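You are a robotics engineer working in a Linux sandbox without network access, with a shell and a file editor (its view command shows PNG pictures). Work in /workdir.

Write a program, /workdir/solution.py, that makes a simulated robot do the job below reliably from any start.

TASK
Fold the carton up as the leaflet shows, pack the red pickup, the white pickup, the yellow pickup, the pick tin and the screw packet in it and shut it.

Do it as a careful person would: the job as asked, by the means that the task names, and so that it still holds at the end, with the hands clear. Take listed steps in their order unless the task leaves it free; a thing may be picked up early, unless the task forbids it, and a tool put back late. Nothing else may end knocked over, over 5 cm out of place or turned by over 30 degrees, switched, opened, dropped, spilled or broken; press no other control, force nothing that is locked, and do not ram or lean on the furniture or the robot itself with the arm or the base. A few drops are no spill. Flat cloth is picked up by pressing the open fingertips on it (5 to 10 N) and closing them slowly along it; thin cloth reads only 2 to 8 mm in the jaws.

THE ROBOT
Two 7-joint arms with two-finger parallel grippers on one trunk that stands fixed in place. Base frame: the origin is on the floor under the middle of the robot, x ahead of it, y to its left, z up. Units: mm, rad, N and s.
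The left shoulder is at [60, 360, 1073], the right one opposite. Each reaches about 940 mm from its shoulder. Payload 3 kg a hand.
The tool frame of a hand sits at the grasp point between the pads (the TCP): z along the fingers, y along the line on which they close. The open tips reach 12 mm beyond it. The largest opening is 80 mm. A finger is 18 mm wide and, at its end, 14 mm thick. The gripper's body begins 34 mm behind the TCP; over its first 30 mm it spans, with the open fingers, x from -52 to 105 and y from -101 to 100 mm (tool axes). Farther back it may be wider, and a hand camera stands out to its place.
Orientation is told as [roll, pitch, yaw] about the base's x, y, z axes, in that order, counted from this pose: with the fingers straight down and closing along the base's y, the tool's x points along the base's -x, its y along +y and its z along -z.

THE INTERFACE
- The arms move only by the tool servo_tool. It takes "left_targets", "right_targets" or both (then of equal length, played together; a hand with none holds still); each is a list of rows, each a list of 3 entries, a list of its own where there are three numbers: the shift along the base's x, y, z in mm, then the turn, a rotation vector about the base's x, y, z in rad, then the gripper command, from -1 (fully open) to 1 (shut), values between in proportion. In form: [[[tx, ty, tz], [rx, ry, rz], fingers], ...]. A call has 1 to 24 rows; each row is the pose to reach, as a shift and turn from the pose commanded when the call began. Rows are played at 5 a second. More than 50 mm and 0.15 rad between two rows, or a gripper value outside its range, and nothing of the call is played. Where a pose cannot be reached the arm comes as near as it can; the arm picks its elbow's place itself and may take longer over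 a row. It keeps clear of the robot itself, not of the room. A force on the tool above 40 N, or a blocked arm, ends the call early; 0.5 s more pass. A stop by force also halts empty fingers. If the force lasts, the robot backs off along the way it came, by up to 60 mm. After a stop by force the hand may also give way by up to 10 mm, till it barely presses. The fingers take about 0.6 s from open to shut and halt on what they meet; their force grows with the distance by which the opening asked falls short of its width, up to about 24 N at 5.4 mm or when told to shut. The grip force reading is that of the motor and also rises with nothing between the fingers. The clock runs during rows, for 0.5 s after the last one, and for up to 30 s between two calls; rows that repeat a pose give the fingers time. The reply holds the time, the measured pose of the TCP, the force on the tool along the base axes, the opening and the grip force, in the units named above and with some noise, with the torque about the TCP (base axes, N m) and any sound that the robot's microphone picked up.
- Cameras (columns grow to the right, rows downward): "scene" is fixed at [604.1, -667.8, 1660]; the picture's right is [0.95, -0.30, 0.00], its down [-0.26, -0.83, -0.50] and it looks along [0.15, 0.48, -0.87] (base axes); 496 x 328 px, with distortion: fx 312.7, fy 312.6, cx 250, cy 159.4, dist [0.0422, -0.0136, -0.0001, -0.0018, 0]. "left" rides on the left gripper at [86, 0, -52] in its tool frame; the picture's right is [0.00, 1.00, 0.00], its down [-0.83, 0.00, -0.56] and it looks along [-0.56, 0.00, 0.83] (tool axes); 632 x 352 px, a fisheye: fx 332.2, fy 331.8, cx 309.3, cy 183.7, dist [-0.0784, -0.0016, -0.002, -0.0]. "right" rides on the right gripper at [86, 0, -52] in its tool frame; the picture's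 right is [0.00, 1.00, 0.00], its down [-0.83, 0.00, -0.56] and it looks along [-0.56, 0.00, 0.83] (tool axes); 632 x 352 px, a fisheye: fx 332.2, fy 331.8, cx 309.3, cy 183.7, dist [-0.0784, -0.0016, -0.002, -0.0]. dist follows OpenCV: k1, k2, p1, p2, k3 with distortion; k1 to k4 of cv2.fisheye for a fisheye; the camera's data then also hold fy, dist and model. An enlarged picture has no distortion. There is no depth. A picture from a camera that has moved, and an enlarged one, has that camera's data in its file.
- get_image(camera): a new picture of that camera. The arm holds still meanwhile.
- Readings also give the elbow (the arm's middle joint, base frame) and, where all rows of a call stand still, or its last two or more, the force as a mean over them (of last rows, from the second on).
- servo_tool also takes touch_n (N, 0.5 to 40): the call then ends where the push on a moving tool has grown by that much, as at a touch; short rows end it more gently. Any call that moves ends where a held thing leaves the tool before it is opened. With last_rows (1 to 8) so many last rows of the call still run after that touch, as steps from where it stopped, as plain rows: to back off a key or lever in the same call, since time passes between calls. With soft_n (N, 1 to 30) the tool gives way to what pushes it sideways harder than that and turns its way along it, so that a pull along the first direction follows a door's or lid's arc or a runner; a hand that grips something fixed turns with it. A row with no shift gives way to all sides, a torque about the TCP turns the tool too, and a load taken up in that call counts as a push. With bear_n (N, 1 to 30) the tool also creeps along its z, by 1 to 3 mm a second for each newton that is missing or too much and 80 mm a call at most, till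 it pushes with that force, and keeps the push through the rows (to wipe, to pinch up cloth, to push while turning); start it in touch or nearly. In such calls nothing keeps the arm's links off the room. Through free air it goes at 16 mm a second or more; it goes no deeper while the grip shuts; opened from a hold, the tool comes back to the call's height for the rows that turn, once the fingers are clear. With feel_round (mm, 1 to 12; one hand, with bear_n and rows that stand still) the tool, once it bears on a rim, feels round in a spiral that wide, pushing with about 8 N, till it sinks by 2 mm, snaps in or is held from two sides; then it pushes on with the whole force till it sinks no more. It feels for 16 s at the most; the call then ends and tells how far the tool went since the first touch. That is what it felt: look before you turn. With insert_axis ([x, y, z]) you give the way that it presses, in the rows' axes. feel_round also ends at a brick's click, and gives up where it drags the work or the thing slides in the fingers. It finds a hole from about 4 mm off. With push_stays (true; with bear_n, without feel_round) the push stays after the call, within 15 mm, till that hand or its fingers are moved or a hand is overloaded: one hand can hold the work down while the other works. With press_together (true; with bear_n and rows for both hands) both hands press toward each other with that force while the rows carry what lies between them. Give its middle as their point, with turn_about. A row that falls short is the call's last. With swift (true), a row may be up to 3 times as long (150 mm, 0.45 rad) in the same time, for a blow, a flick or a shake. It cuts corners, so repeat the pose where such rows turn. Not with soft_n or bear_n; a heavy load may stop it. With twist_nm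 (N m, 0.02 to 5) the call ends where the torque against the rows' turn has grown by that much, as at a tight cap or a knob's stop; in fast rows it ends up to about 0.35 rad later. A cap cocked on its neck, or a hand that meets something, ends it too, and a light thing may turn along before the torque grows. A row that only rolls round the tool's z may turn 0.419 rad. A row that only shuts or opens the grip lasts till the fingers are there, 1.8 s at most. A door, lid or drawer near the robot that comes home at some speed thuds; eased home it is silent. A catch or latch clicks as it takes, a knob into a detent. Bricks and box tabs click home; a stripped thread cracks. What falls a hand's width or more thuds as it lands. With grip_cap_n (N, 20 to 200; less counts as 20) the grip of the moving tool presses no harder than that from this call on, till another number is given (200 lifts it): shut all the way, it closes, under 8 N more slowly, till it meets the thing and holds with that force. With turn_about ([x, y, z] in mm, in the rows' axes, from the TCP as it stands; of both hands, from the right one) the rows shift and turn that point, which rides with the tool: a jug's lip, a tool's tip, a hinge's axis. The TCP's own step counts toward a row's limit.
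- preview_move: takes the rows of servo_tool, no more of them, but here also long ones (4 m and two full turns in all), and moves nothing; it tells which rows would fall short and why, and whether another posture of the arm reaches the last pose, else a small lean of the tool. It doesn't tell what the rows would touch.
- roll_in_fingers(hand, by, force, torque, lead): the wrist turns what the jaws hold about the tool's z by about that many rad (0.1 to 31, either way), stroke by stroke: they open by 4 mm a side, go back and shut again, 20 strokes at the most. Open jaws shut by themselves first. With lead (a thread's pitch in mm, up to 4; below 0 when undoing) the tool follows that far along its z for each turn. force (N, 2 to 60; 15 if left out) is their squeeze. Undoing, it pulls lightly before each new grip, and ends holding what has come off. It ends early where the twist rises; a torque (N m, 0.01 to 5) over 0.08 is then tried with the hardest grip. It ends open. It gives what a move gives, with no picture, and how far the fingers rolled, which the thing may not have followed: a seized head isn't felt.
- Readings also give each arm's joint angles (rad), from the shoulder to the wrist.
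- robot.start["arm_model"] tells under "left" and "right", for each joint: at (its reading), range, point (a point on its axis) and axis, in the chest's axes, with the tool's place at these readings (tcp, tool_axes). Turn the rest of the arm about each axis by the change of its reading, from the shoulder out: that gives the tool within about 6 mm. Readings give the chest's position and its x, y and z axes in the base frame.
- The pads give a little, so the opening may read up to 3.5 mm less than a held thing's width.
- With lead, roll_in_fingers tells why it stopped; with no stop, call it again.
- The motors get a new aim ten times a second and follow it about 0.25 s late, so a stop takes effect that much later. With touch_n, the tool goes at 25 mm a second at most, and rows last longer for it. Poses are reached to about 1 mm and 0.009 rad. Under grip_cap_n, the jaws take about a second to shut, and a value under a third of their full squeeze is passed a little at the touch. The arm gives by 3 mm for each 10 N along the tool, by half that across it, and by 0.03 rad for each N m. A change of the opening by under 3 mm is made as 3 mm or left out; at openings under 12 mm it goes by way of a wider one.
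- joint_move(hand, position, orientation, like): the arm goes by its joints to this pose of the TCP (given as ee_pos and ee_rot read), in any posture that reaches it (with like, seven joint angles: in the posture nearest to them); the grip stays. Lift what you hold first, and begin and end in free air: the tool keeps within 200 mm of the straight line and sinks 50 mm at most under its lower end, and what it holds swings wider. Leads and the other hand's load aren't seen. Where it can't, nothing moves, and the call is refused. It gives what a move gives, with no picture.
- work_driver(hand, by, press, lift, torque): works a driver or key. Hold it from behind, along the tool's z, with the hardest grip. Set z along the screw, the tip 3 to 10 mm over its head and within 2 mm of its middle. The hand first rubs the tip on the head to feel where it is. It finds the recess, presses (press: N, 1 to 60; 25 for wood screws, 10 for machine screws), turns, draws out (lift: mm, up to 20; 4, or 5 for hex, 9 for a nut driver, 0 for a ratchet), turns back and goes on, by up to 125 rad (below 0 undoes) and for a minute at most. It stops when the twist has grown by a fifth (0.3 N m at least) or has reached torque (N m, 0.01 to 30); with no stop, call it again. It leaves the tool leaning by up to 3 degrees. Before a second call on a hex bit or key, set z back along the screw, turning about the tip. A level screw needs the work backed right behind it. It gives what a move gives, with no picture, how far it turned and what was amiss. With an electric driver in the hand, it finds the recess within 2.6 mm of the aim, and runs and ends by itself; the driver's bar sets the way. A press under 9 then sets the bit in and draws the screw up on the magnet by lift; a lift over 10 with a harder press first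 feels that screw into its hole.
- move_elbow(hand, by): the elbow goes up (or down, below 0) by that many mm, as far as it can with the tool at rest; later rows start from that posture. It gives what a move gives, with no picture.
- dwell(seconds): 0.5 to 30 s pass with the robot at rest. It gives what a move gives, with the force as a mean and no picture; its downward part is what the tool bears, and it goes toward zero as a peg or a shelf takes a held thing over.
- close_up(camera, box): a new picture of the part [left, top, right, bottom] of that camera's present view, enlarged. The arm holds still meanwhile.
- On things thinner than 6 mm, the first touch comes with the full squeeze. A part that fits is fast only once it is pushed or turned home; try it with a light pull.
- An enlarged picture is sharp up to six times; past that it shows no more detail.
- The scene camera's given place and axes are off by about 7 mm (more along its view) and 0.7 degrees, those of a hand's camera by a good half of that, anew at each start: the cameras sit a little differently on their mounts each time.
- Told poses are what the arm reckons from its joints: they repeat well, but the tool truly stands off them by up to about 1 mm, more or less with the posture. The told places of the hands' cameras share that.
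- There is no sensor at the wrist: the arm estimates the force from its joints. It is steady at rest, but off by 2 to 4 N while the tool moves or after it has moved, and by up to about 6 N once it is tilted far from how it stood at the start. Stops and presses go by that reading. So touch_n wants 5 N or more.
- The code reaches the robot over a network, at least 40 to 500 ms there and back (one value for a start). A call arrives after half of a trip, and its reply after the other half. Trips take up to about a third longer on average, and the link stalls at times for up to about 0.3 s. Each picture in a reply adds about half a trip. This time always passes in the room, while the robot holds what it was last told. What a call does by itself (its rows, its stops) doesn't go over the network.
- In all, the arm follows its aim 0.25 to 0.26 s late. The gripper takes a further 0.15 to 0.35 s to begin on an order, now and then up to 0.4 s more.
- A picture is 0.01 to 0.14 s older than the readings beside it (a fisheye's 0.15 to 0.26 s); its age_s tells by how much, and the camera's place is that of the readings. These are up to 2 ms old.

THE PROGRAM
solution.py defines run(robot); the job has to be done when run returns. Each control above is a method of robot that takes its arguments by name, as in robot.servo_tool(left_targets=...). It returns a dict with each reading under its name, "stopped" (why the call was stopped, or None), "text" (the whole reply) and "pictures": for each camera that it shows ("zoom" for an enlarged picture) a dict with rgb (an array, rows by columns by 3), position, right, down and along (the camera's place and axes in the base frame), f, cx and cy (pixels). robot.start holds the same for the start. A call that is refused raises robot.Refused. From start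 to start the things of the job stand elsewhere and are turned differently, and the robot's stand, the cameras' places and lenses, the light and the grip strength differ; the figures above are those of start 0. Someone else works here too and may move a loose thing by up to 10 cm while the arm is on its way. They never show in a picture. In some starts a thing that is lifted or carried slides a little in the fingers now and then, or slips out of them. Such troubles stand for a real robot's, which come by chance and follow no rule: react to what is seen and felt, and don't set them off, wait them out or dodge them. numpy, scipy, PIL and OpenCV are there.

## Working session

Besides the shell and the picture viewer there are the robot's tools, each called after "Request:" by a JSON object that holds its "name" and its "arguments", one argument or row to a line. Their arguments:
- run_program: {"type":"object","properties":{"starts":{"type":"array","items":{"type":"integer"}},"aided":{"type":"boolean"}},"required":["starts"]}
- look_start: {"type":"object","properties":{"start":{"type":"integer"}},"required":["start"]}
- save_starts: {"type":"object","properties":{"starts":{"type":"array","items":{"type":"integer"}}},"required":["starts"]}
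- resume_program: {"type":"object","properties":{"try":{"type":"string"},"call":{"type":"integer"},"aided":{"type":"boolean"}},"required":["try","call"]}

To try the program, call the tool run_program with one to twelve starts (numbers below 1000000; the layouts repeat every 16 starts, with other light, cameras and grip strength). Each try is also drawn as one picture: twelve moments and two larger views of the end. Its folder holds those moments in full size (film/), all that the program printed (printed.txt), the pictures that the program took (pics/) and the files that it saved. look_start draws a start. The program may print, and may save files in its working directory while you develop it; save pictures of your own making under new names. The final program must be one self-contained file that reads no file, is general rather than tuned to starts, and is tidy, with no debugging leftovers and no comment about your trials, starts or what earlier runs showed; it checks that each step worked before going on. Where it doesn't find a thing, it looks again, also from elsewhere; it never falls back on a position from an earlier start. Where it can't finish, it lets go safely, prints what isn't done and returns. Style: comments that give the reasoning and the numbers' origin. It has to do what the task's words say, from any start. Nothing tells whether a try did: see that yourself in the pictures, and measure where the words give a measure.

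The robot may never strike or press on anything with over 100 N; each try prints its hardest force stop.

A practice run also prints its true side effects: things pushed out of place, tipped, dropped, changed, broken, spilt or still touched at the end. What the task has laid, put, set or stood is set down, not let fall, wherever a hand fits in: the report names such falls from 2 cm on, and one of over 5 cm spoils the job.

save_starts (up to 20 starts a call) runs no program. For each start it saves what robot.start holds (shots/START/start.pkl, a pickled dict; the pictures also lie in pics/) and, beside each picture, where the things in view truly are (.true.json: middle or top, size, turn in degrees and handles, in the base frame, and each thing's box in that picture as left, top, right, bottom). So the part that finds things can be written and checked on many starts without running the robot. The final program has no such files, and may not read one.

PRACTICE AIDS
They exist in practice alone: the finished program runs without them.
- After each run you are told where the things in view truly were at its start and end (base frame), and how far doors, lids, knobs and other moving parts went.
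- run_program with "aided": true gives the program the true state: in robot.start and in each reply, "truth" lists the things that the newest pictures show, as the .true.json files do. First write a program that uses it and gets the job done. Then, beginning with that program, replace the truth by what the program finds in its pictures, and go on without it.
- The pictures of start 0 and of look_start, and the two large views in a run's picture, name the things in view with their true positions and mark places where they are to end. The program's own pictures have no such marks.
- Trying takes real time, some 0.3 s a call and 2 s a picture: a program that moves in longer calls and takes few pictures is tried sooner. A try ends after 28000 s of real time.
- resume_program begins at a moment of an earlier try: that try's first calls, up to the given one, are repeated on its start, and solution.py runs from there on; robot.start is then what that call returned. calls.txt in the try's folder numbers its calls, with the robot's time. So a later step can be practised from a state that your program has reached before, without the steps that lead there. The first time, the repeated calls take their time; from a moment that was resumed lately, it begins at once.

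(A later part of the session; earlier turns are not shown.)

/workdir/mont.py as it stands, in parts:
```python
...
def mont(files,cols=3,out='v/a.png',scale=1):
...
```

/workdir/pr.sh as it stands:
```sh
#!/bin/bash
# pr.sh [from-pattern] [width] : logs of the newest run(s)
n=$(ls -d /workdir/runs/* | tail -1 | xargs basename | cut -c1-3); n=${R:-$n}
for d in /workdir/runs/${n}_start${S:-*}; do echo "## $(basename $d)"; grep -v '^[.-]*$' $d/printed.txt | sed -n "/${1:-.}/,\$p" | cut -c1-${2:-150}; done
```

```bash
cd /workdir; cat src/g_lid.py; cat src/c_vision.py
```

```text
def along(angle):
    """The way out along the back wall, lid or flap at this elevation, in the carton frame."""
    return vec(0, -cos(angle), sin(angle))


class LidFolder(TrayFolder):
    """Steps 7 and 8 of the leaflet. The left hand holds the tray by its front wall, and the right one folds."""

    # High on the wall, so that the hand's body clears the things beyond it when the tray is tilted.
    PINCH, PINCH_AXES = (0, 83.5, 44), pointing(0, -8)

    def on_lid(self, back, lid, s, x=0, inside=0):
        """The point s along the lid and so far off its middle plane, with the back wall and the lid at these angles."""
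        return self.carton.place(*(vec(x, -HALF, CARD / 2) + WALL * along(back) + s * along(back + lid)
                                   + inside * along(back + lid + 90)))

    def holds_tray(self):
        return self.hands.opening[LEFT] == 0 and 3 < self.hands.width(LEFT) < 13      # three layers of card

    def tray_place(self, yaw=0, inset=98):
        """Wholly on the table, and as near to the things as there is room for at this turn."""
        return self.laid_at(inset, min(self.room - 105 - HALF * abs(sin(yaw)), -130), yaw)

    def slide_tray(self, goal):
        self.hands.go(LEFT, to(goal.place(*self.PINCH), goal.axes @ self.PINCH_AXES, mm=15, deg=3))
        self.carton = goal

    def take_tray(self):
        if self.holds_tray():
            return
        self.hands.set_elbow(RIGHT, 0.1)
        self.observe(LEFT, *self.LOOKS[LEFT], {'back': (0, 60)})
        tcp = self.carton.place(*self.PINCH)
        self.hands.travel(LEFT, tcp + UP * 35, self.carton.axes @ self.PINCH_AXES, 34, self.height(110))
        self.hands.go(LEFT, to(tcp, mm=12), to(opening=0, wait=0.8))
        if not self.holds_tray():
            raise Trouble('the front wall is not in the fingers')
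        self.slide_tray(self.tray_place())

    def leave_tray_at(self, goal):
        self.take_tray()
        self.slide_tray(goal)
        self.hands.go(LEFT, to(opening=30, wait=0.6), to(self.hands.tcp[LEFT] + UP * 60, mm=15))

    def lid_part_stands(self, crease, least, yaw=0, x=0, lowest=-2):
        """Look down on the lid from above x, with the tray turned so that the mat shows behind the part."""
        self.take_tray()
        self.slide_tray(self.tray_place(yaw))
        self.observe(RIGHT, (x, -190, 270), (90, 0, 20), {'back': (-2, 60)} | {crease: (lowest, 104)}, over=220)
        return self.carton[crease] > least

    # -- step 7: the back wall

    def pinch_ear(self, s):
        """Squeeze a back ear against its side. One that stood short of square would jam the back wall."""
        axes = self.axes(90, 0, -18)
        crease = self.carton.place(s * HALF, BACK_EAR, 22)
        straight, inward = -self.carton.axes[:, 1], -s * self.carton.axes[:, 0]

        def pose(angle, gap=0):
            touch = 36 * swing(straight, inward, angle) + (CARD / 2 + gap) * swing(straight, inward, angle - 90)
            inner = touch @ inward - np.interp(angle, (80, 100), (FINGER, 0))       # the inner finger's pad
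            outer = -CARD / 2 - np.interp(angle, (100, 125), (12, 0))
            tip = crease + straight * (touch @ straight + 8) + inward * (inner + outer) / 2
            return tip - axes[:, 2] * TIP, axes, inner - outer

        now = min(self.carton['back ear', s] - 10, 68)
        tcp, _, opening = pose(now, 6)
        self.hands.travel(RIGHT, tcp - axes[:, 2] * 45, axes, opening, self.height(120))
        self.hands.go(RIGHT, to(tcp, mm=15), *[to(*pose(a), mm=6) for a in np.linspace(now, 125, 9)],
                      *[to(*pose(a), mm=4) for a in np.linspace(125, 162, 5)[1:]], to(wait=3),
                      *[to(*pose(a), mm=8) for a in np.linspace(162, 80, 7)[1:]], to(pose(80)[0] - axes[:, 2] * 60))
        self.carton['back ear', s] = 93

    def raise_back(self, _):
        """Tilt the tray, so that a finger gets under the flap's end; then swing the back wall up by it."""
        axes = self.axes(90, 0, -45)
        tip = axes @ vec(-HALF_FINGER, 0, TIP)
        edge, across = self.carton.place(0, HALF + CARD / 2, 0), self.carton.axes[:, 0]
        held, held_axes = self.hands.tcp[LEFT], self.hands.axes[LEFT]

        def tilted(angle):
            tilt = turn(-across * angle)
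            return to(edge + tilt @ (held - edge), tilt @ held_axes, deg=2.3)

        def under(back, lid, s=183):
            return to(self.on_lid(back, lid, s, 20, -CARD / 2) - tip, mm=12)

        self.hands.travel(RIGHT, self.carton.place(20, -370, 50) - tip, axes, 0, self.height(150))
        self.hands.go(LEFT, *[tilted(a) for a in (5, 10, 15, 20)])
        self.report('tilt', RIGHT, ('back', 'lid', 'flap'))
        self.hands.go(RIGHT, to(self.carton.place(20, -305, 70) - tip, mm=20),
                      to(self.carton.place(20, -296, 98) - tip, mm=10))
        self.report('under', RIGHT, ('back', 'lid', 'flap'))
        self.hands.together({LEFT: [tilted(a) for a in (15, 10, 5, 0)],
                             RIGHT: [to(self.hands.tcp[RIGHT] + (under(24, 3)[0] - self.hands.tcp[RIGHT]) * k / 4)
                                     for k in (1, 2, 3, 4)]})
        self.report('level', RIGHT, ('back', 'lid', 'flap'))
        self.hands.go(RIGHT, *[under(a, 3 + a / 9) for a in np.linspace(32, 88, 8)], to(wait=3))
        self.report('up', RIGHT, ('back', 'lid', 'flap'))
        self.hands.go(RIGHT, *[under(a, 3) for a in np.linspace(88, 26, 8)], to(under(26, 3)[0] - axes[:, 2] * 60))
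        self.carton['back'] = 36

    def fold_back(self):
        def square(ear):
            self.take_tray()
            self.observe(RIGHT, *self.LOOKS[RIGHT], {ear: (56, 110)})
            return self.carton[ear] > 88

        for s in (NEAR, FAR):
            self.achieve('squaring a back ear', lambda: square(('back ear', s)), lambda _: self.pinch_ear(s))
        self.achieve('raising the back wall', lambda: self.lid_part_stands('back', 22), self.raise_back)

    # -- step 8: the wings and the flap

    def twist_wing(self, s):
        """Take a wing by its corner, from the lid's free end, and turn it up as far as the hand's body lets it."""
        back, lid = self.carton['back'], self.carton['lid']
        ahead, inside = (self.carton.axes @ along(back + lid + a) for a in (0, 90))

        def pose(angle):
            out = swing(s * self.carton.axes[:, 0], inside, angle)
            z, x = -swing(ahead, out, 25), -s * swing(out, -ahead, 25)
            return self.on_lid(back, lid, 135, s * 82) + 33 * out, np.array([x, np.cross(z, x), z]).T

        now = self.carton['wing', s]
        tcp, axes = pose(now)
        self.hands.travel(RIGHT, tcp - axes[:, 2] * 55, axes, 50, self.height(240))
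        self.hands.go(RIGHT, to(tcp, mm=15), to(opening=0, wait=0.8))
        self.report('grip', RIGHT, ('back', 'lid', ('wing', s)))
        self.hands.go(RIGHT, *[to(*pose(a), deg=6) for a in np.linspace(now, 110, 11)[1:]], to(wait=2))
        self.report('turned', RIGHT, ('back', 'lid', ('wing', s)))
        tcp, axes = pose(58)
        self.hands.go(RIGHT, *[to(*pose(a), deg=6) for a in np.linspace(110, 58, 6)[1:]], to(opening=24, wait=0.6),
                      to(tcp - axes[:, 2] * 60, mm=20))
        self.carton['wing', s] = 58

    def press_wing(self, s):
        """One finger pins the lid to the table, and the hand turns about it till the other has laid the wing over."""
        span = OPEN + FINGER        # from the outer edge of the one fingertip to the inner edge of the other

        def pose(angle, back=0, lid=0, push=0, gap=0):
            reach = np.interp(angle, (60, 100, 150, 170), (31, 32, 34, 42))
            x = 82 + reach * cos(angle) + CARD / 2 * sin(angle) + gap + np.interp(angle, (50, 108), (9, 0)) - 25
            z = reach * sin(angle) - CARD / 2 * cos(angle) - CARD / 2 + push * 0.1
            y = unit(vec(s * x, math.sqrt(max(span ** 2 - x ** 2 - z ** 2, 20 ** 2)), z)) * -s
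            level = unit(np.cross(UP, y))
            x_axis = swing(level, np.cross(y, level), 6)
            axes = self.carton.axes @ turn(-EX * (back + lid)) @ np.array([x_axis, y, np.cross(x_axis, y)]).T
            pin = self.on_lid(back, lid, 154, s * 25, CARD / 2 - push * GIVE)
            return pin - axes @ vec(-HALF_FINGER, s * (OPEN / 2 + FINGER), TIP), axes

        now, back, lid = max(self.carton['wing', s], 52), self.carton['back'], self.carton['lid']
        tcp, axes = pose(now, back, lid, gap=4)
        self.hands.travel(RIGHT, tcp - axes[:, 2] * 50, axes, OPEN, self.height(240))
        self.hands.go(RIGHT, *[to(*pose(now, back * k, lid * k, gap=4), mm=12) for k in np.linspace(1, 0.05, 7)],
                      to(*pose(now, push=16, gap=4), mm=2))
        self.report('pinned', RIGHT, ('back', 'lid', ('wing', s)))
        for part in ((now, 90), (90, 120), (120, 150), (150, 170)):
            self.hands.go(RIGHT, *[to(*pose(a, push=16), mm=4, deg=3) for a in np.linspace(*part, 4)])
            self.report(part[1], RIGHT, ('back', 'lid', ('wing', s)))
        self.hands.go(RIGHT, to(wait=3), *[to(*pose(a, push=16), deg=5) for a in np.linspace(170, 80, 8)],
                      *[to(*pose(80, a), mm=12) for a in np.linspace(0, 12, 3)])
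        self.hands.go(RIGHT, to(self.hands.tcp[RIGHT] - self.hands.axes[RIGHT][:, 2] * 55))
        self.carton.update({('wing', s): 96, 'back': 2})

    def bend_flap(self, _):
        """Take the flap and bend it. It is left short of square, so that it rubs in the box and holds the lid shut."""
        def pose(back, lid, flap):
            tcp = self.on_lid(back, lid, LID, 25) + self.carton.axes @ along(back + lid + flap) * 34
            return tcp, self.axes(0, 0, back + lid + flap - 90)

        now = vec(*(self.carton[name] for name in ('back', 'lid', 'flap')))
        tcp, axes = pose(*now)
        self.hands.travel(RIGHT, tcp - axes[:, 2] * 55, axes, 50, self.height(240))
        self.hands.go(RIGHT, to(tcp, mm=15), to(opening=0, wait=0.8))
        self.report('grip', RIGHT, ('back', 'lid', 'flap'))
        # The lid comes down a little meanwhile, or the wrist would lean into the left hand.
        bent, rest = vec(24, 0, 104), vec(36, 0, 56)
        self.hands.go(RIGHT, *[to(*pose(*k), mm=12) for k in np.linspace(now, bent, 13)], to(wait=3))
        self.report('bent', RIGHT, ('back', 'lid', 'flap'))
        tcp, axes = pose(*rest)
        self.hands.go(RIGHT, *[to(*pose(*k), mm=12) for k in np.linspace(bent, rest, 9)], to(opening=24, wait=0.6),
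                      to(tcp - axes[:, 2] * 50, mm=20))
        self.carton.update(back=34, flap=56)

    def start_wings(self):
        for s, yaw in ((FAR, -22), (NEAR, 20)):     # turned, the far wing comes within reach
            self.achieve('starting a wing', lambda: self.lid_part_stands(('wing', s), 48, yaw, 50 * s),
                         lambda _: self.twist_wing(s))

    def fold_wings(self):
        for s, yaw in ((NEAR, 20), (FAR, 0)):
            self.achieve('folding a wing in', lambda: self.lid_part_stands(('wing', s), 89, yaw, -20 * s, 40),
                         lambda _: self.press_wing(s))

    def fold_flap(self):
        self.achieve('raising the back wall again', lambda: self.lid_part_stands('back', 22), self.raise_back)
        self.achieve('bending the flap', lambda: self.lid_part_stands('flap', 45), self.bend_flap)

# ---------------------------------------------------------------- seeing

# How far a hand's camera may sit off its told place and axes: as stated, with more along its view.
MOUNT = {'right': 4, 'down': 4, 'along': 10, 'pitch': 0.5, 'pan': 0.5, 'roll': 0.5}
CARD_REDNESS = 0.14     # (R-G)/(R+G) of card less that of the green mat, in light and shade alike


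def tints(rgb):
    """Red against green and blue against green; as ratios they don't change in shadows."""
    red, green, blue = np.moveaxis(rgb, -1, 0)
    return np.stack([(red - green) / (red + green + 4), (blue - green) / (blue + green + 4)], -1)


def mat_tint(rgb):
    """The commonest greenish tint of a picture of the table: the mat, with this camera's colour cast."""
    smooth = cv2.blur(rgb.astype(np.float32), (7, 7))
    tint = tints(smooth)[smooth.sum(2) > 90]
    tint = tint[(tint[:, 0] < 0) & (tint[:, 1] < 0.04)]
    if len(tint) < 2000:
        raise Trouble('the green mat is not in view')
    counts, bounds = np.histogram(tint[:, 0], 40, (-0.2, 0))
    return np.median(tint[abs(tint[:, 0] - bounds[counts.argmax()]) < 0.015], 0)


def sample(image, pixels):
    """The image's values at these pixels (any shape by 2), interpolated; 0 outside."""
    pixels = np.clip(pixels, -9, 9999).astype(np.float32)
    grid = pixels.reshape(len(pixels), -1, 2)
    values = cv2.remap(image, grid[..., 0], grid[..., 1], cv2.INTER_LINEAR)
    return values.reshape(pixels.shape[:-1] + image.shape[2:])


class View:
    """A picture of a hand's camera. `mount` is how that camera sits off its told place, in its own axes."""

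    def __init__(self, picture, mount, mat):
        self.picture, self.mount = picture, mount
        self.rgb = cv2.GaussianBlur(picture['rgb'].astype(np.float32), (0, 0), 0.7)
        self.tint = (tints(self.rgb) - mat).astype(np.float32)
        self.redness = self.tint[..., 0] / CARD_REDNESS         # 0 on the mat, 1 on card
        self.light = np.log(self.rgb.sum(2) + 30)
        rows, columns = np.indices(self.light.shape)
        inside = np.hypot(columns - picture['cx'], rows - picture['cy']) < 0.9 * picture['f']  # the lens's circle
        inside[:3] = inside[-3:] = inside[:, :3] = inside[:, -3:] = False
        self.valid = inside.astype(np.float32)

    def camera(self):
        shift, twist = np.split(vec(*(self.mount[name] for name in MOUNT)), 2)
        told = np.array([self.picture[name] for name in ('right', 'down', 'along')]).T
        return self.picture['position'] + told @ shift, told @ turn(twist)

    def project(self, points):
        """The pixels of these points, by the cv2.fisheye model."""
        eye, axes = self.camera()
        local = (points - eye) @ axes
        aside = np.maximum(np.hypot(local[..., 0], local[..., 1]), 1e-9)
        angle = np.minimum(np.arctan2(aside, local[..., 2]), 1.5)
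        spread = angle * np.polyval([*self.picture['dist'][::-1], 1], angle ** 2) / aside
        focal = vec(self.picture['f'], self.picture['fy'])
        return local[..., :2] * spread[..., None] * focal + (self.picture['cx'], self.picture['cy'])

    def cardness(self, points):
        """1 where the picture shows card at these points, -1 on the mat, 0 for grey and outside the picture."""
        pixels = self.project(points)
        return np.clip(3 * sample(self.redness, pixels) - 1.5, -1, 1) * sample(self.valid, pixels)

    def shows_mat(self, points):
        """Which points show the bare mat, and which lie in the picture at all."""
        pixels = self.project(points)
        tint = sample(cv2.blur(self.tint, (3, 3)), pixels)
        return np.linalg.norm(tint, axis=-1) < 0.045, sample(self.valid, pixels) > 0.99


def table_grid(x, y, z, step):
    """Points of a level plane; rows go with y and columns with x."""
    xs, ys = np.meshgrid(np.arange(*x, step), np.arange(*y, step))
    return np.stack([xs, ys, np.full_like(xs, z, float)], -1)


def search_carton(view, carton, yaws, reach):
    """Slide and turn the carton's outline over a top view of the table; the best place and its score (1 at most)."""
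    step = 4.0
    origin = carton.place(0, 0, CARD)
    patch = table_grid((-400, 401), (-400, 401), 0, step) + origin
    covered = np.isfinite(carton.first_hit(view.camera()[0], patch.reshape(-1, 3))).reshape(patch.shape[:2])
    rim = (cv2.dilate(covered.astype(np.uint8), np.ones((13, 13))) > 0) & ~covered
    # The rim counts as much as the inside, so that the wooden floor, red like card all over, scores nothing.
    pattern = (covered / covered.sum() - rim / rim.sum()).astype(np.float32) / 2
    span = 400 + step * round(reach / step)
    top = view.cardness(table_grid((-span, span + 1), (-span, span + 1), 0, step) + origin)
    best = (-1, carton)
    for yaw in yaws:
        turned = cv2.warpAffine(pattern, cv2.getRotationMatrix2D((100, 100), -float(yaw), 1), pattern.shape)
        _, score, _, (column, row) = cv2.minMaxLoc(cv2.matchTemplate(top, turned, cv2.TM_CCORR))
        if score > best[0]:
            best = score, carton.changed({'x': carton['x'] + column * step + 400 - span,
                                          'y': carton['y'] + row * step + 400 - span,
                                          'yaw': wrap(carton['yaw'] + yaw)})
    return best[1], best[0]


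class Edges:
    """The edges that the carton should show in a view, and where the picture has them."""

    def __init__(self, view, carton):
        self.view = view
        eye = view.camera()[0]
        axes, shifts = carton.frames()
        unfolded = (EDGE_NEIGHBOUR >= 0) & ((axes[EDGE_PANEL, :, 2] * axes[EDGE_NEIGHBOUR, :, 2]).sum(1) > cos(20))
        axes, shifts = axes[EDGE_PANEL], shifts[EDGE_PANEL]
        middle = np.einsum('nij,nj->ni', axes, EDGE_POINT) + shifts
        out, face, sight = np.einsum('nij,nj->ni', axes, EDGE_OUT), axes[..., 2], unit(eye - middle)
        # Of the two long corners of a cut edge, the outline is the one that lies farther out as seen from here.
        depth = -np.sign((out * sight).sum(1) * (face * sight).sum(1)) * CARD / 2
        point = middle + face * depth[:, None]
        along = np.cross(face, out)
        aside = unit(np.cross(along, sight))
        aside *= np.sign((aside * (out + face * depth[:, None] * 0.1)).sum(1))[:, None]
        distance = np.linalg.norm(eye - middle, axis=1)
        before, behind = np.split((carton.first_hit(eye, np.vstack([middle, point + 3 * aside])) - 1)
                                  * np.tile(distance, 2), 2)
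        pixel = view.project(point)
        tangent = unit(view.project(point + along) - pixel + 1e-9)
        normal = tangent[:, ::-1] * (1, -1)
        normal *= np.sign((normal * (view.project(point + aside) - pixel)).sum(1))[:, None]
        # Keep what isn't hidden and has either the table or clearly more distant card behind it.
        keep = ((before > -5) & (behind > 8) & (sample(view.valid, pixel) > 0.99)
                & (abs((along * sight).sum(1)) < 0.95) & ~unfolded)
        self.panel, self.point = EDGE_PANEL[keep], (EDGE_POINT + UP * depth[:, None])[keep]
        self.pixel, self.normal, self.tangent = pixel[keep], normal[keep], tangent[keep]
        self.outline = np.isinf(behind[keep])

    def strengths(self, offsets):
        """How much like an edge the picture is at these offsets (pixels) along each normal, about 0 to 1."""
        if not len(self.panel):
            return np.zeros((0, len(offsets)))
        line = self.pixel[:, None] + self.normal[:, None] * offsets[:, None]
        line = line[:, :, None] + self.tangent[:, None, None] * vec(-2, 0, 2)[:, None]
        across = 1.5 * self.normal[:, None, None]

        def drop(image):
            return (sample(image, line - across) - sample(image, line + across)).mean(2)

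        # Against the mat the change of tint is sure. Against wood or other card there is only that of shade.
        reddish = np.minimum(*(sample(self.view.redness, line + side).mean(2) for side in (-across, across))) > 0.65
        shade = np.minimum(abs(drop(self.view.light)) * 1.5, 0.6) * reddish
        strength = np.maximum(drop(self.view.redness) * (self.outline[:, None] & ~reddish), shade)
        return strength * (sample(self.view.valid, line).min(2) > 0.99)

    def find(self, reach):
        """Look up to `reach` pixels to both sides for the picture's edge; near ones are preferred."""
        offsets = np.arange(-reach - 1, reach + 1.1, 0.5)
        strength = self.strengths(offsets)
        peak = np.zeros_like(strength)
        peak[:, 1:-1] = strength[:, 1:-1] * (strength[:, 1:-1] >= np.maximum(strength[:, :-2], strength[:, 2:]))
        at = (peak * np.exp(-0.5 * (offsets / reach) ** 2)).argmax(1)
        height = peak[np.arange(len(at)), at]
        top = np.maximum(strength - 0.6 * height[:, None], 0) * (abs(offsets - offsets[at, None]) <= 2)
        self.offset = (top * offsets).sum(1) / (top.sum(1) + 1e-9)
        on_mat = sample(self.view.redness, (self.pixel + self.normal * (self.offset[:, None] + 3))[:, None])[:, 0] < 0.3
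        self.weight = np.clip((height - 0.15) * 2.5, 0, 1) * np.where(on_mat, 1, 0.2)

    def misfit(self, frames):
        """How far (pixels) the edges of a carton with these panel frames lie off the found ones."""
        axes, shifts = frames
        point = np.einsum('nij,nj->ni', axes[self.panel], self.point) + shifts[self.panel]
        return ((self.view.project(point) - self.pixel) * self.normal).sum(1) - self.offset


def fit_carton(views, carton, spreads, mounts=(), reaches=(14, 8, 4, 3), ignore=()):
    """Fit the carton to its edges in the views.

    `spreads` names the values that may change, each with how far off it is likely to be. The camera mounts
    in `mounts` are fitted too, in place; the panels beyond the creases in `ignore` are left out.
    Returns the carton and the share of its outline that was found.
    """
    carton = Carton(carton)
    free = [(carton, name, carton[name], spread) for name, spread in spreads.items()]
    free += [(mount, name, 0, spread) for mount in mounts for name, spread in MOUNT.items()]
    stiffness = np.array([spread ** -2.0 for *_, spread in free])

    def misfit():
        frames = carton.frames()
        return np.concatenate([e.misfit(frames) for e in edges])

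    for reach in reaches:
        edges = [Edges(view, carton) for view in views]
        for e in edges:
            e.find(reach)
        weight = np.concatenate([e.weight * ~np.isin(e.panel, panels_beyond(ignore)) for e in edges])
        now, slopes = misfit(), []
        for owner, name, *_ in free:
            owner[name] += 0.05
            slopes.append((misfit() - now) / 0.05)
            owner[name] -= 0.05
        slopes = np.array(slopes).T
        off_prior = np.array([owner[name] - prior for owner, name, prior, _ in free])
        change = np.zeros(len(free))
        for scale in np.linspace(reach, reach / 5, 6):      # wrong matches lose their weight step by step
            trust = weight / (1 + ((now + slopes @ change) / scale) ** 2) ** 2
            change = -np.linalg.solve(slopes.T * trust @ slopes + np.diag(stiffness),
                                      slopes.T @ (trust * now) + stiffness * off_prior)
        for (owner, name, *_), step in zip(free, change):
            owner[name] += step
    found = ((abs(misfit()) < 2) & (weight > 0.04))[np.concatenate([e.outline for e in edges])]
    return carton, found.sum() / max(len(found), 30)


def scan_crease(views, carton, crease, angles):
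    """The angle, of those given, at which the edges of this crease's panels match the views best."""
    scores = []
    for angle in angles:
        score = 0
        for view in views:
            edges = Edges(view, carton.changed({crease: angle}))
            strength = np.minimum(edges.strengths(vec(-2, -1, 0, 1, 2)).max(1), 0.5)
            score += (strength - 0.12)[np.isin(edges.panel, panels_beyond([crease]))].sum()     # grain: up to 0.12
        scores.append(score)
    return float(angles[int(np.argmax(scores))])


def table_front(views, z):
    """The table's front edge: its x at y = 0 and how far it is turned.

    It is found where the mat begins; the wooden border round the mat is 24 mm wide.
    """
    grid = table_grid((420, 760), (-640, 60), z, 2.0)
    points = []
    for view in views:
        mat, seen = view.shows_mat(grid)
        mat = cv2.morphologyEx((mat & seen).astype(np.uint8), cv2.MORPH_OPEN, np.ones((5, 3)))
        wood = view.cardness(grid) > 0.5
        for row, column in enumerate(mat.argmax(1)):
            if column > 6 and wood[row, column - 5:column - 2].all():
                points.append(grid[row, column, :2] - (1, 0))
    if len(points) < 60:
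        raise Trouble("the table's front edge is not in view")
    x, y = np.array(points).T
    # Where the blank covers the border the mat seems to begin farther out, so take the line that most rows share.
    lines = [(slope, middle) for slope in np.arange(-0.3, 0.3, 0.01) for middle in np.arange(440, 720, 2.0)]
    slope, middle = max(lines, key=lambda k: np.sum(abs(x - k[1] - k[0] * y) < 3) - np.sum(x - k[1] - k[0] * y < -6))
    near = abs(x - middle - slope * y) < 4
    slope, middle = np.polyfit(y[near], x[near], 1)
    return middle - 24, -math.degrees(math.atan(slope))
```

```bash
cd /workdir; R=090 ./pr.sh . 170 | grep -v "wound\|see[0-9]* r" | head -120; ls runs/090_start25 | head -20
```

```text
## 090_start25
restored 089_start25 pack2
== pack2 call 344 t728
  thing358 screw packet 645 16 -81 r679 q0.84 in 15 147 err 0.1 -0.8 1 z757 tilt0
   foot 7.2 e[0 0 0] F[1 0 3] w56 d -0 -1 0
  DROP screw packet
   RETRY test drop
  thing377 screw packet 680 55 -75 r691 q0.72 in 49 186 err 4.6 -16.8 0 z767 tilt90
   dragged 43.3 [-40.   0.   0.] e[0 0 -0] F[2 0 0] w0 d -0 -1 0
  thing392 screw packet 662 73 -96 r667 q0.89 in 32 204 err 0.1 -1.8 2 z757 tilt180
   dragged 23.1 [-35. -20.  -0.] e[1 0 3] F[4 4 9] w0 d -0 -1 0
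  thing404 screw packet 645 59 -102 r658 q0.91 in 15 190 err 1.5 -1.8 -2 z757 tilt180
   dragged 23.1 [-17. -10.  -0.] e[2 1 3] F[4 1 7] w0 d -0 -1 0
  thing416 screw packet 637 54 -102 r653 q0.90 in 7 184 err 0.1 -2.3 -1 z757 tilt180
   STOP stopped in row 6 (left hand): the force on the tool passed its limit at 40 N (the readings are from after the 
   RETRY stopped in row 6 (left hand): the force on the tool passed its limit at 40 N (the readings are from after the stop); the commanded pose is now the measured one
  thing428 screw packet 646 54 -102 r661 q0.90 in 16 184 err 1.1 -1.3 -2 z757 tilt180
   dragged 23.5 [-20.   0.   0.] e[1 -0 3] F[5 -1 8] w0 d -0 -1 0
  thing440 screw packet 635 54 -102 r652 q0.87 in 5 184 err 0.1 -1.3 -1 z757 tilt180
   STOP stopped in row 5 (left hand): the force on the tool passed its limit at 40 N (the readings are from after the 
   RETRY stopped in row 5 (left hand): the force on the tool passed its limit at 40 N (the readings are from after the stop); the commanded pose is now the measured one
  thing452 screw packet 638 52 -102 r655 q0.88 in 8 183 err -0.9 -1.8 -1 z757 tilt180
   RETRY packing the screw packet (stopped in row 5 (left hand): the force on the tool passed its limit at 40 N (the readings are from after the stop); the commanded pose
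  see456 l q0.67 627 -132 -0.4 err -1.5 -0.8 -0.4 BA25/35
  thing473 screw packet 639 54 -102 r655 q0.88 in 9 184 err 0.1 -0.3 -1 z757 tilt180
   foot 7.2 e[0 -0 0] F[1 1 1] w56 d 1 0 0
  DROP screw packet
   RETRY test drop
  thing492 screw packet 680 54 -75 r691 q0.73 in 49 184 err 4.6 -18.3 -1 z767 tilt90
   dragged 43.1 [-40.   0.   0.] e[1 -0 0] F[3 0 1] w0 d 1 0 0
  thing504 screw packet 650 67 -72 r659 q0.87 in 20 198 err 1.1 -1.8 2 z757 tilt0
   foot 7.3 e[1 0 0] F[0 -1 1] w56 d 1 0 0
   down 5.5 e[1 -1 0] F[2 -1 1] w35 d 1 0 0
  see522 l q0.65 624 -130 -0.4 err -1.6 -0.2 -0.4 BA34/34
  thing533 screw packet 591 -171 -90 r751 q0.79 in -39 -40 err 0.7 0.2 1 z751 tilt0
  thing539 yellow pickup 708 70 -75 r710 q0.88 in 78 201 err 0.1 -1.8 -1 z758 tilt0
   foot 7.3 e[0 -0 0] F[2 -1 2] w37 d 1 -1 0
  DROP yellow pickup
   RETRY test drop
  thing558 yellow pickup 738 88 -81 r731 q0.73 in 108 219 err -0.9 -1.8 0 z758 tilt0
   dragged 24.2 [-35.  20.   0.] e[1 -1 3] F[4 -3 5] w0 d 1 -1 0
  thing570 yellow pickup 706 107 -81 r694 q0.89 in 76 237 err 1.5 -1.3 0 z758 tilt0
   foot 7.2 e[1 -0 0] F[1 -0 2] w37 d 1 -1 0
   STOP stopped in row 9 (left hand): the held thing left the tool; the commanded pose is now the measured one
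   RETRY it slipped out of the fingers
  thing591 yellow pickup 656 49 -90 r672 q0.90 in 25 180 err 0.6 -0.8 -2 z758 tilt0
   foot 7.2 e[0 1 0] F[2 0 1] w37 d 1 -1 0
   down 5.1 e[-0 0 0] F[1 -0 2] w18 d 1 -1 0
  thing609 yellow pickup 665 -100 -90 r759 q0.89 in 35 31 err 0.5 2.4 0 z752 tilt0
  thing615 pick tin 603 97 -90 r603 q0.87 in -27 227 err 1.1 -1.8 0 z757 tilt0
   foot 7.7 e[-0 -0 0] F[2 -1 3] w66 d 1 -1 0
  DROP pick tin
   RETRY test drop
   NOTE left hand short: row 5 (row 5: the arm is stretched; short by 39.0 mm and 0.0 rad) L[0.68 1.14 0.04 0.50 -0.24 1.67 -0.88] R[-0.09 0.15 0.04 2.10 -0.01 0.89 -1.61
   RETRY a pose was out of reach
   NOTE left hand short: row 5 (row 5: the arm is stretched; short by 39.0 mm and 0.0 rad) L[0.66 1.20 0.14 0.40 -0.33 1.72 -0.87] R[-0.09 0.15 0.04 2.10 -0.01 0.89 -1.61
   RETRY a pose was out of reach
   NOTE left hand short: row 5 (row 5: the arm is stretched; short by 39.0 mm and 0.0 rad) L[0.66 1.16 0.13 0.46 -0.32 1.69 -0.87] R[-0.09 0.15 0.04 2.10 -0.01 0.89 -1.61
   RETRY a pose was out of reach
   NOTE left hand short: row 5 (row 5: the arm is stretched; short by 41.0 mm and 0.0 rad) L[0.67 1.16 0.08 0.47 -0.27 1.68 -0.88] R[-0.09 0.15 0.04 2.10 -0.01 0.89 -1.61
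   RETRY a pose was out of reach
   NOTE left hand short: row 5 (row 5: the arm is stretched; short by 40.0 mm and 0.0 rad) L[0.67 1.17 0.08 0.45 -0.27 1.70 -0.88] R[-0.09 0.15 0.04 2.10 -0.01 0.89 -1.61
   RETRY a pose was out of reach
   NOTE left hand short: row 5 (row 5: the arm is stretched; short by 41.0 mm and 0.0 rad) L[0.70 1.16 -0.04 0.47 -0.17 1.68 -0.90] R[-0.09 0.15 0.04 2.10 -0.01 0.89 -1.6
   RETRY a pose was out of reach
   NOTE left hand short: row 5 (row 5: the arm is stretched; short by 41.0 mm and 0.0 rad) L[0.71 1.17 -0.07 0.44 -0.14 1.69 -0.91] R[-0.09 0.15 0.04 2.10 -0.01 0.89 -1.6
   RETRY a pose was out of reach
TROUBLE packing the pick tin (a pose was out of reach)
calls.txt
ckpt.pkl
done.pkl
film
film.png
it358.pkl
it377.pkl
it392.pkl
it404.pkl
it416.pkl
it428.pkl
it440.pkl
it452.pkl
it473.pkl
it492.pkl
it504.pkl
it533.pkl
it539.pkl
it558.pkl
it570.pkl
```

```bash
cd /workdir; ls runs/090_start25/pics | grep png | head -60 | tr '\n' ' '; sed -n '1,5p' runs/090_start25/calls.txt; awk '$1>=410 && $1<=470' runs/090_start25/calls.txt | tr '\n' ';' | cut -c1-2500; cat mont.py
```

```text
395_right.png 400_right.png 403_left.png 406_right.png 409_left.png 415_right.png 423_right.png 426_left.png 429_left.png 431_left.png 438_right.png 441_left.png 444_left.png 446_left.png 454_right.png 457_left.png 459_left.png 466_right.png 469_left.png 471_left.png 479_right.png 482_left.png 484_left.png 491_right.png 494_left.png 496_left.png 503_right.png 506_left.png 511_left.png 519_right.png 522_left.png 525_right.png 528_left.png 534_right.png 542_right.png 545_left.png 548_left.png 550_left.png 557_right.png 560_left.png 562_left.png 568_right.png 576_right.png 579_left.png 587_right.png 590_left.png 593_right.png 596_left.png 602_right.png 610_right.png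 613_left.png 616_left.png 618_left.png 625_right.png 628_left.png 630_left.png 636_right.png 643_right.png 647_left.png 650_left.png 1 4.5 s servo_tool
2 6.6 s servo_tool
3 7.5 s servo_tool
4 7.6 s get_image
5 11.9 s servo_tool
410 827.8 s servo_tool;411 828.9 s servo_tool;412 829.9 s servo_tool;413 829.9 s get_image;414 834.0 s servo_tool;415 834.9 s servo_tool;416 835.0 s get_image;417 836.1 s servo_tool;418 836.2 s get_image;419 840.2 s servo_tool;420 843.3 s servo_tool;421 845.3 s servo_tool;422 848.0 s servo_tool;423 849.1 s servo_tool;424 850.1 s servo_tool;425 850.2 s get_image;426 854.2 s servo_tool;427 855.2 s servo_tool;428 855.2 s get_image;429 856.4 s servo_tool;430 856.4 s get_image;431 860.5 s servo_tool;432 863.6 s servo_tool;433 865.4 s servo_tool;434 867.1 s servo_tool;435 868.2 s servo_tool;436 869.2 s servo_tool;437 869.2 s get_image;438 873.3 s servo_tool;439 874.2 s servo_tool;440 874.3 s get_image;441 875.4 s servo_tool;442 875.5 s get_image;443 879.5 s servo_tool;444 882.7 s servo_tool;445 884.2 s servo_tool;446 886.8 s servo_tool;447 887.9 s servo_tool;448 888.9 s servo_tool;449 888.9 s get_image;450 893.0 s servo_tool;451 893.9 s servo_tool;452 894.0 s get_image;453 896.7 s servo_tool;454 898.1 s servo_tool;455 899.0 s servo_tool;456 899.1 s get_image;457 902.9 s servo_tool;458 905.9 s servo_tool;459 906.6 s servo_tool;460 907.4 s servo_tool;461 910.0 s servo_tool;462 911.1 s servo_tool;463 912.1 s servo_tool;464 912.1 s get_image;465 915.8 s servo_tool;466 916.7 s servo_tool;467 916.8 s get_image;468 919.3 s servo_tool;469 920.3 s servo_tool;470 920.3 s get_image;
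import sys,glob,numpy as np,cv2
from PIL import Image
def mont(files,cols=3,out='v/a.png',scale=1):
    ims=[np.array(Image.open(f).convert('RGB')) for f in files]
    H=max(i.shape[0] for i in ims); W=max(i.shape[1] for i in ims)
    o=[]
    for f,i in zip(files,ims):
        z=np.zeros((H,W,3),np.uint8); z[:i.shape[0],:i.shape[1]]=i; cv2.putText(z,f.split('/')[-1][:-4],(4,14),0,.5,(255,0,0),1); o.append(z)
    cols=min(cols,len(o))
    while len(o)%cols: o.append(o[0]*0)
    m=np.vstack([np.hstack(o[i:i+cols]) for i in range(0,len(o),cols)])
    if scale!=1: m=cv2.resize(m,None,fx=scale,fy=scale,interpolation=cv2.INTER_AREA)
    Image.fromarray(m).save(out)
if __name__=='__main__':
    run=sys.argv[1] if len(sys.argv)>1 and sys.argv[1]!='-' else sorted(glob.glob('runs/*'))[-1]
    if not run.startswith('runs'): run=glob.glob(f'runs/{int(run):03d}_*')[0]
    pat=sys.argv[2] if len(sys.argv)>2 else '*'
    fs=[f for f in sorted(glob.glob(f'{run}/pics/{pat}.png')) if '/000_' not in f]
    if len(sys.argv)>3: fs=eval('fs['+sys.argv[3]+']')
    print(run,len(fs)); mont(fs,cols=int(sys.argv[4]) if len(sys.argv)>4 else (2 if len(fs)<5 else 3),scale=float(sys.argv[5]) if len(sys.argv)>5 else (1 if len(fs)<5 else .8))
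```

```bash
cd /workdir; python -c "
from mont import mont
p='runs/090_start25/pics/'
mont([p+f'{n}.png' for n in ('457_left','459_left','469_left','471_left')],cols=2)"
```

```text
(no output)
```

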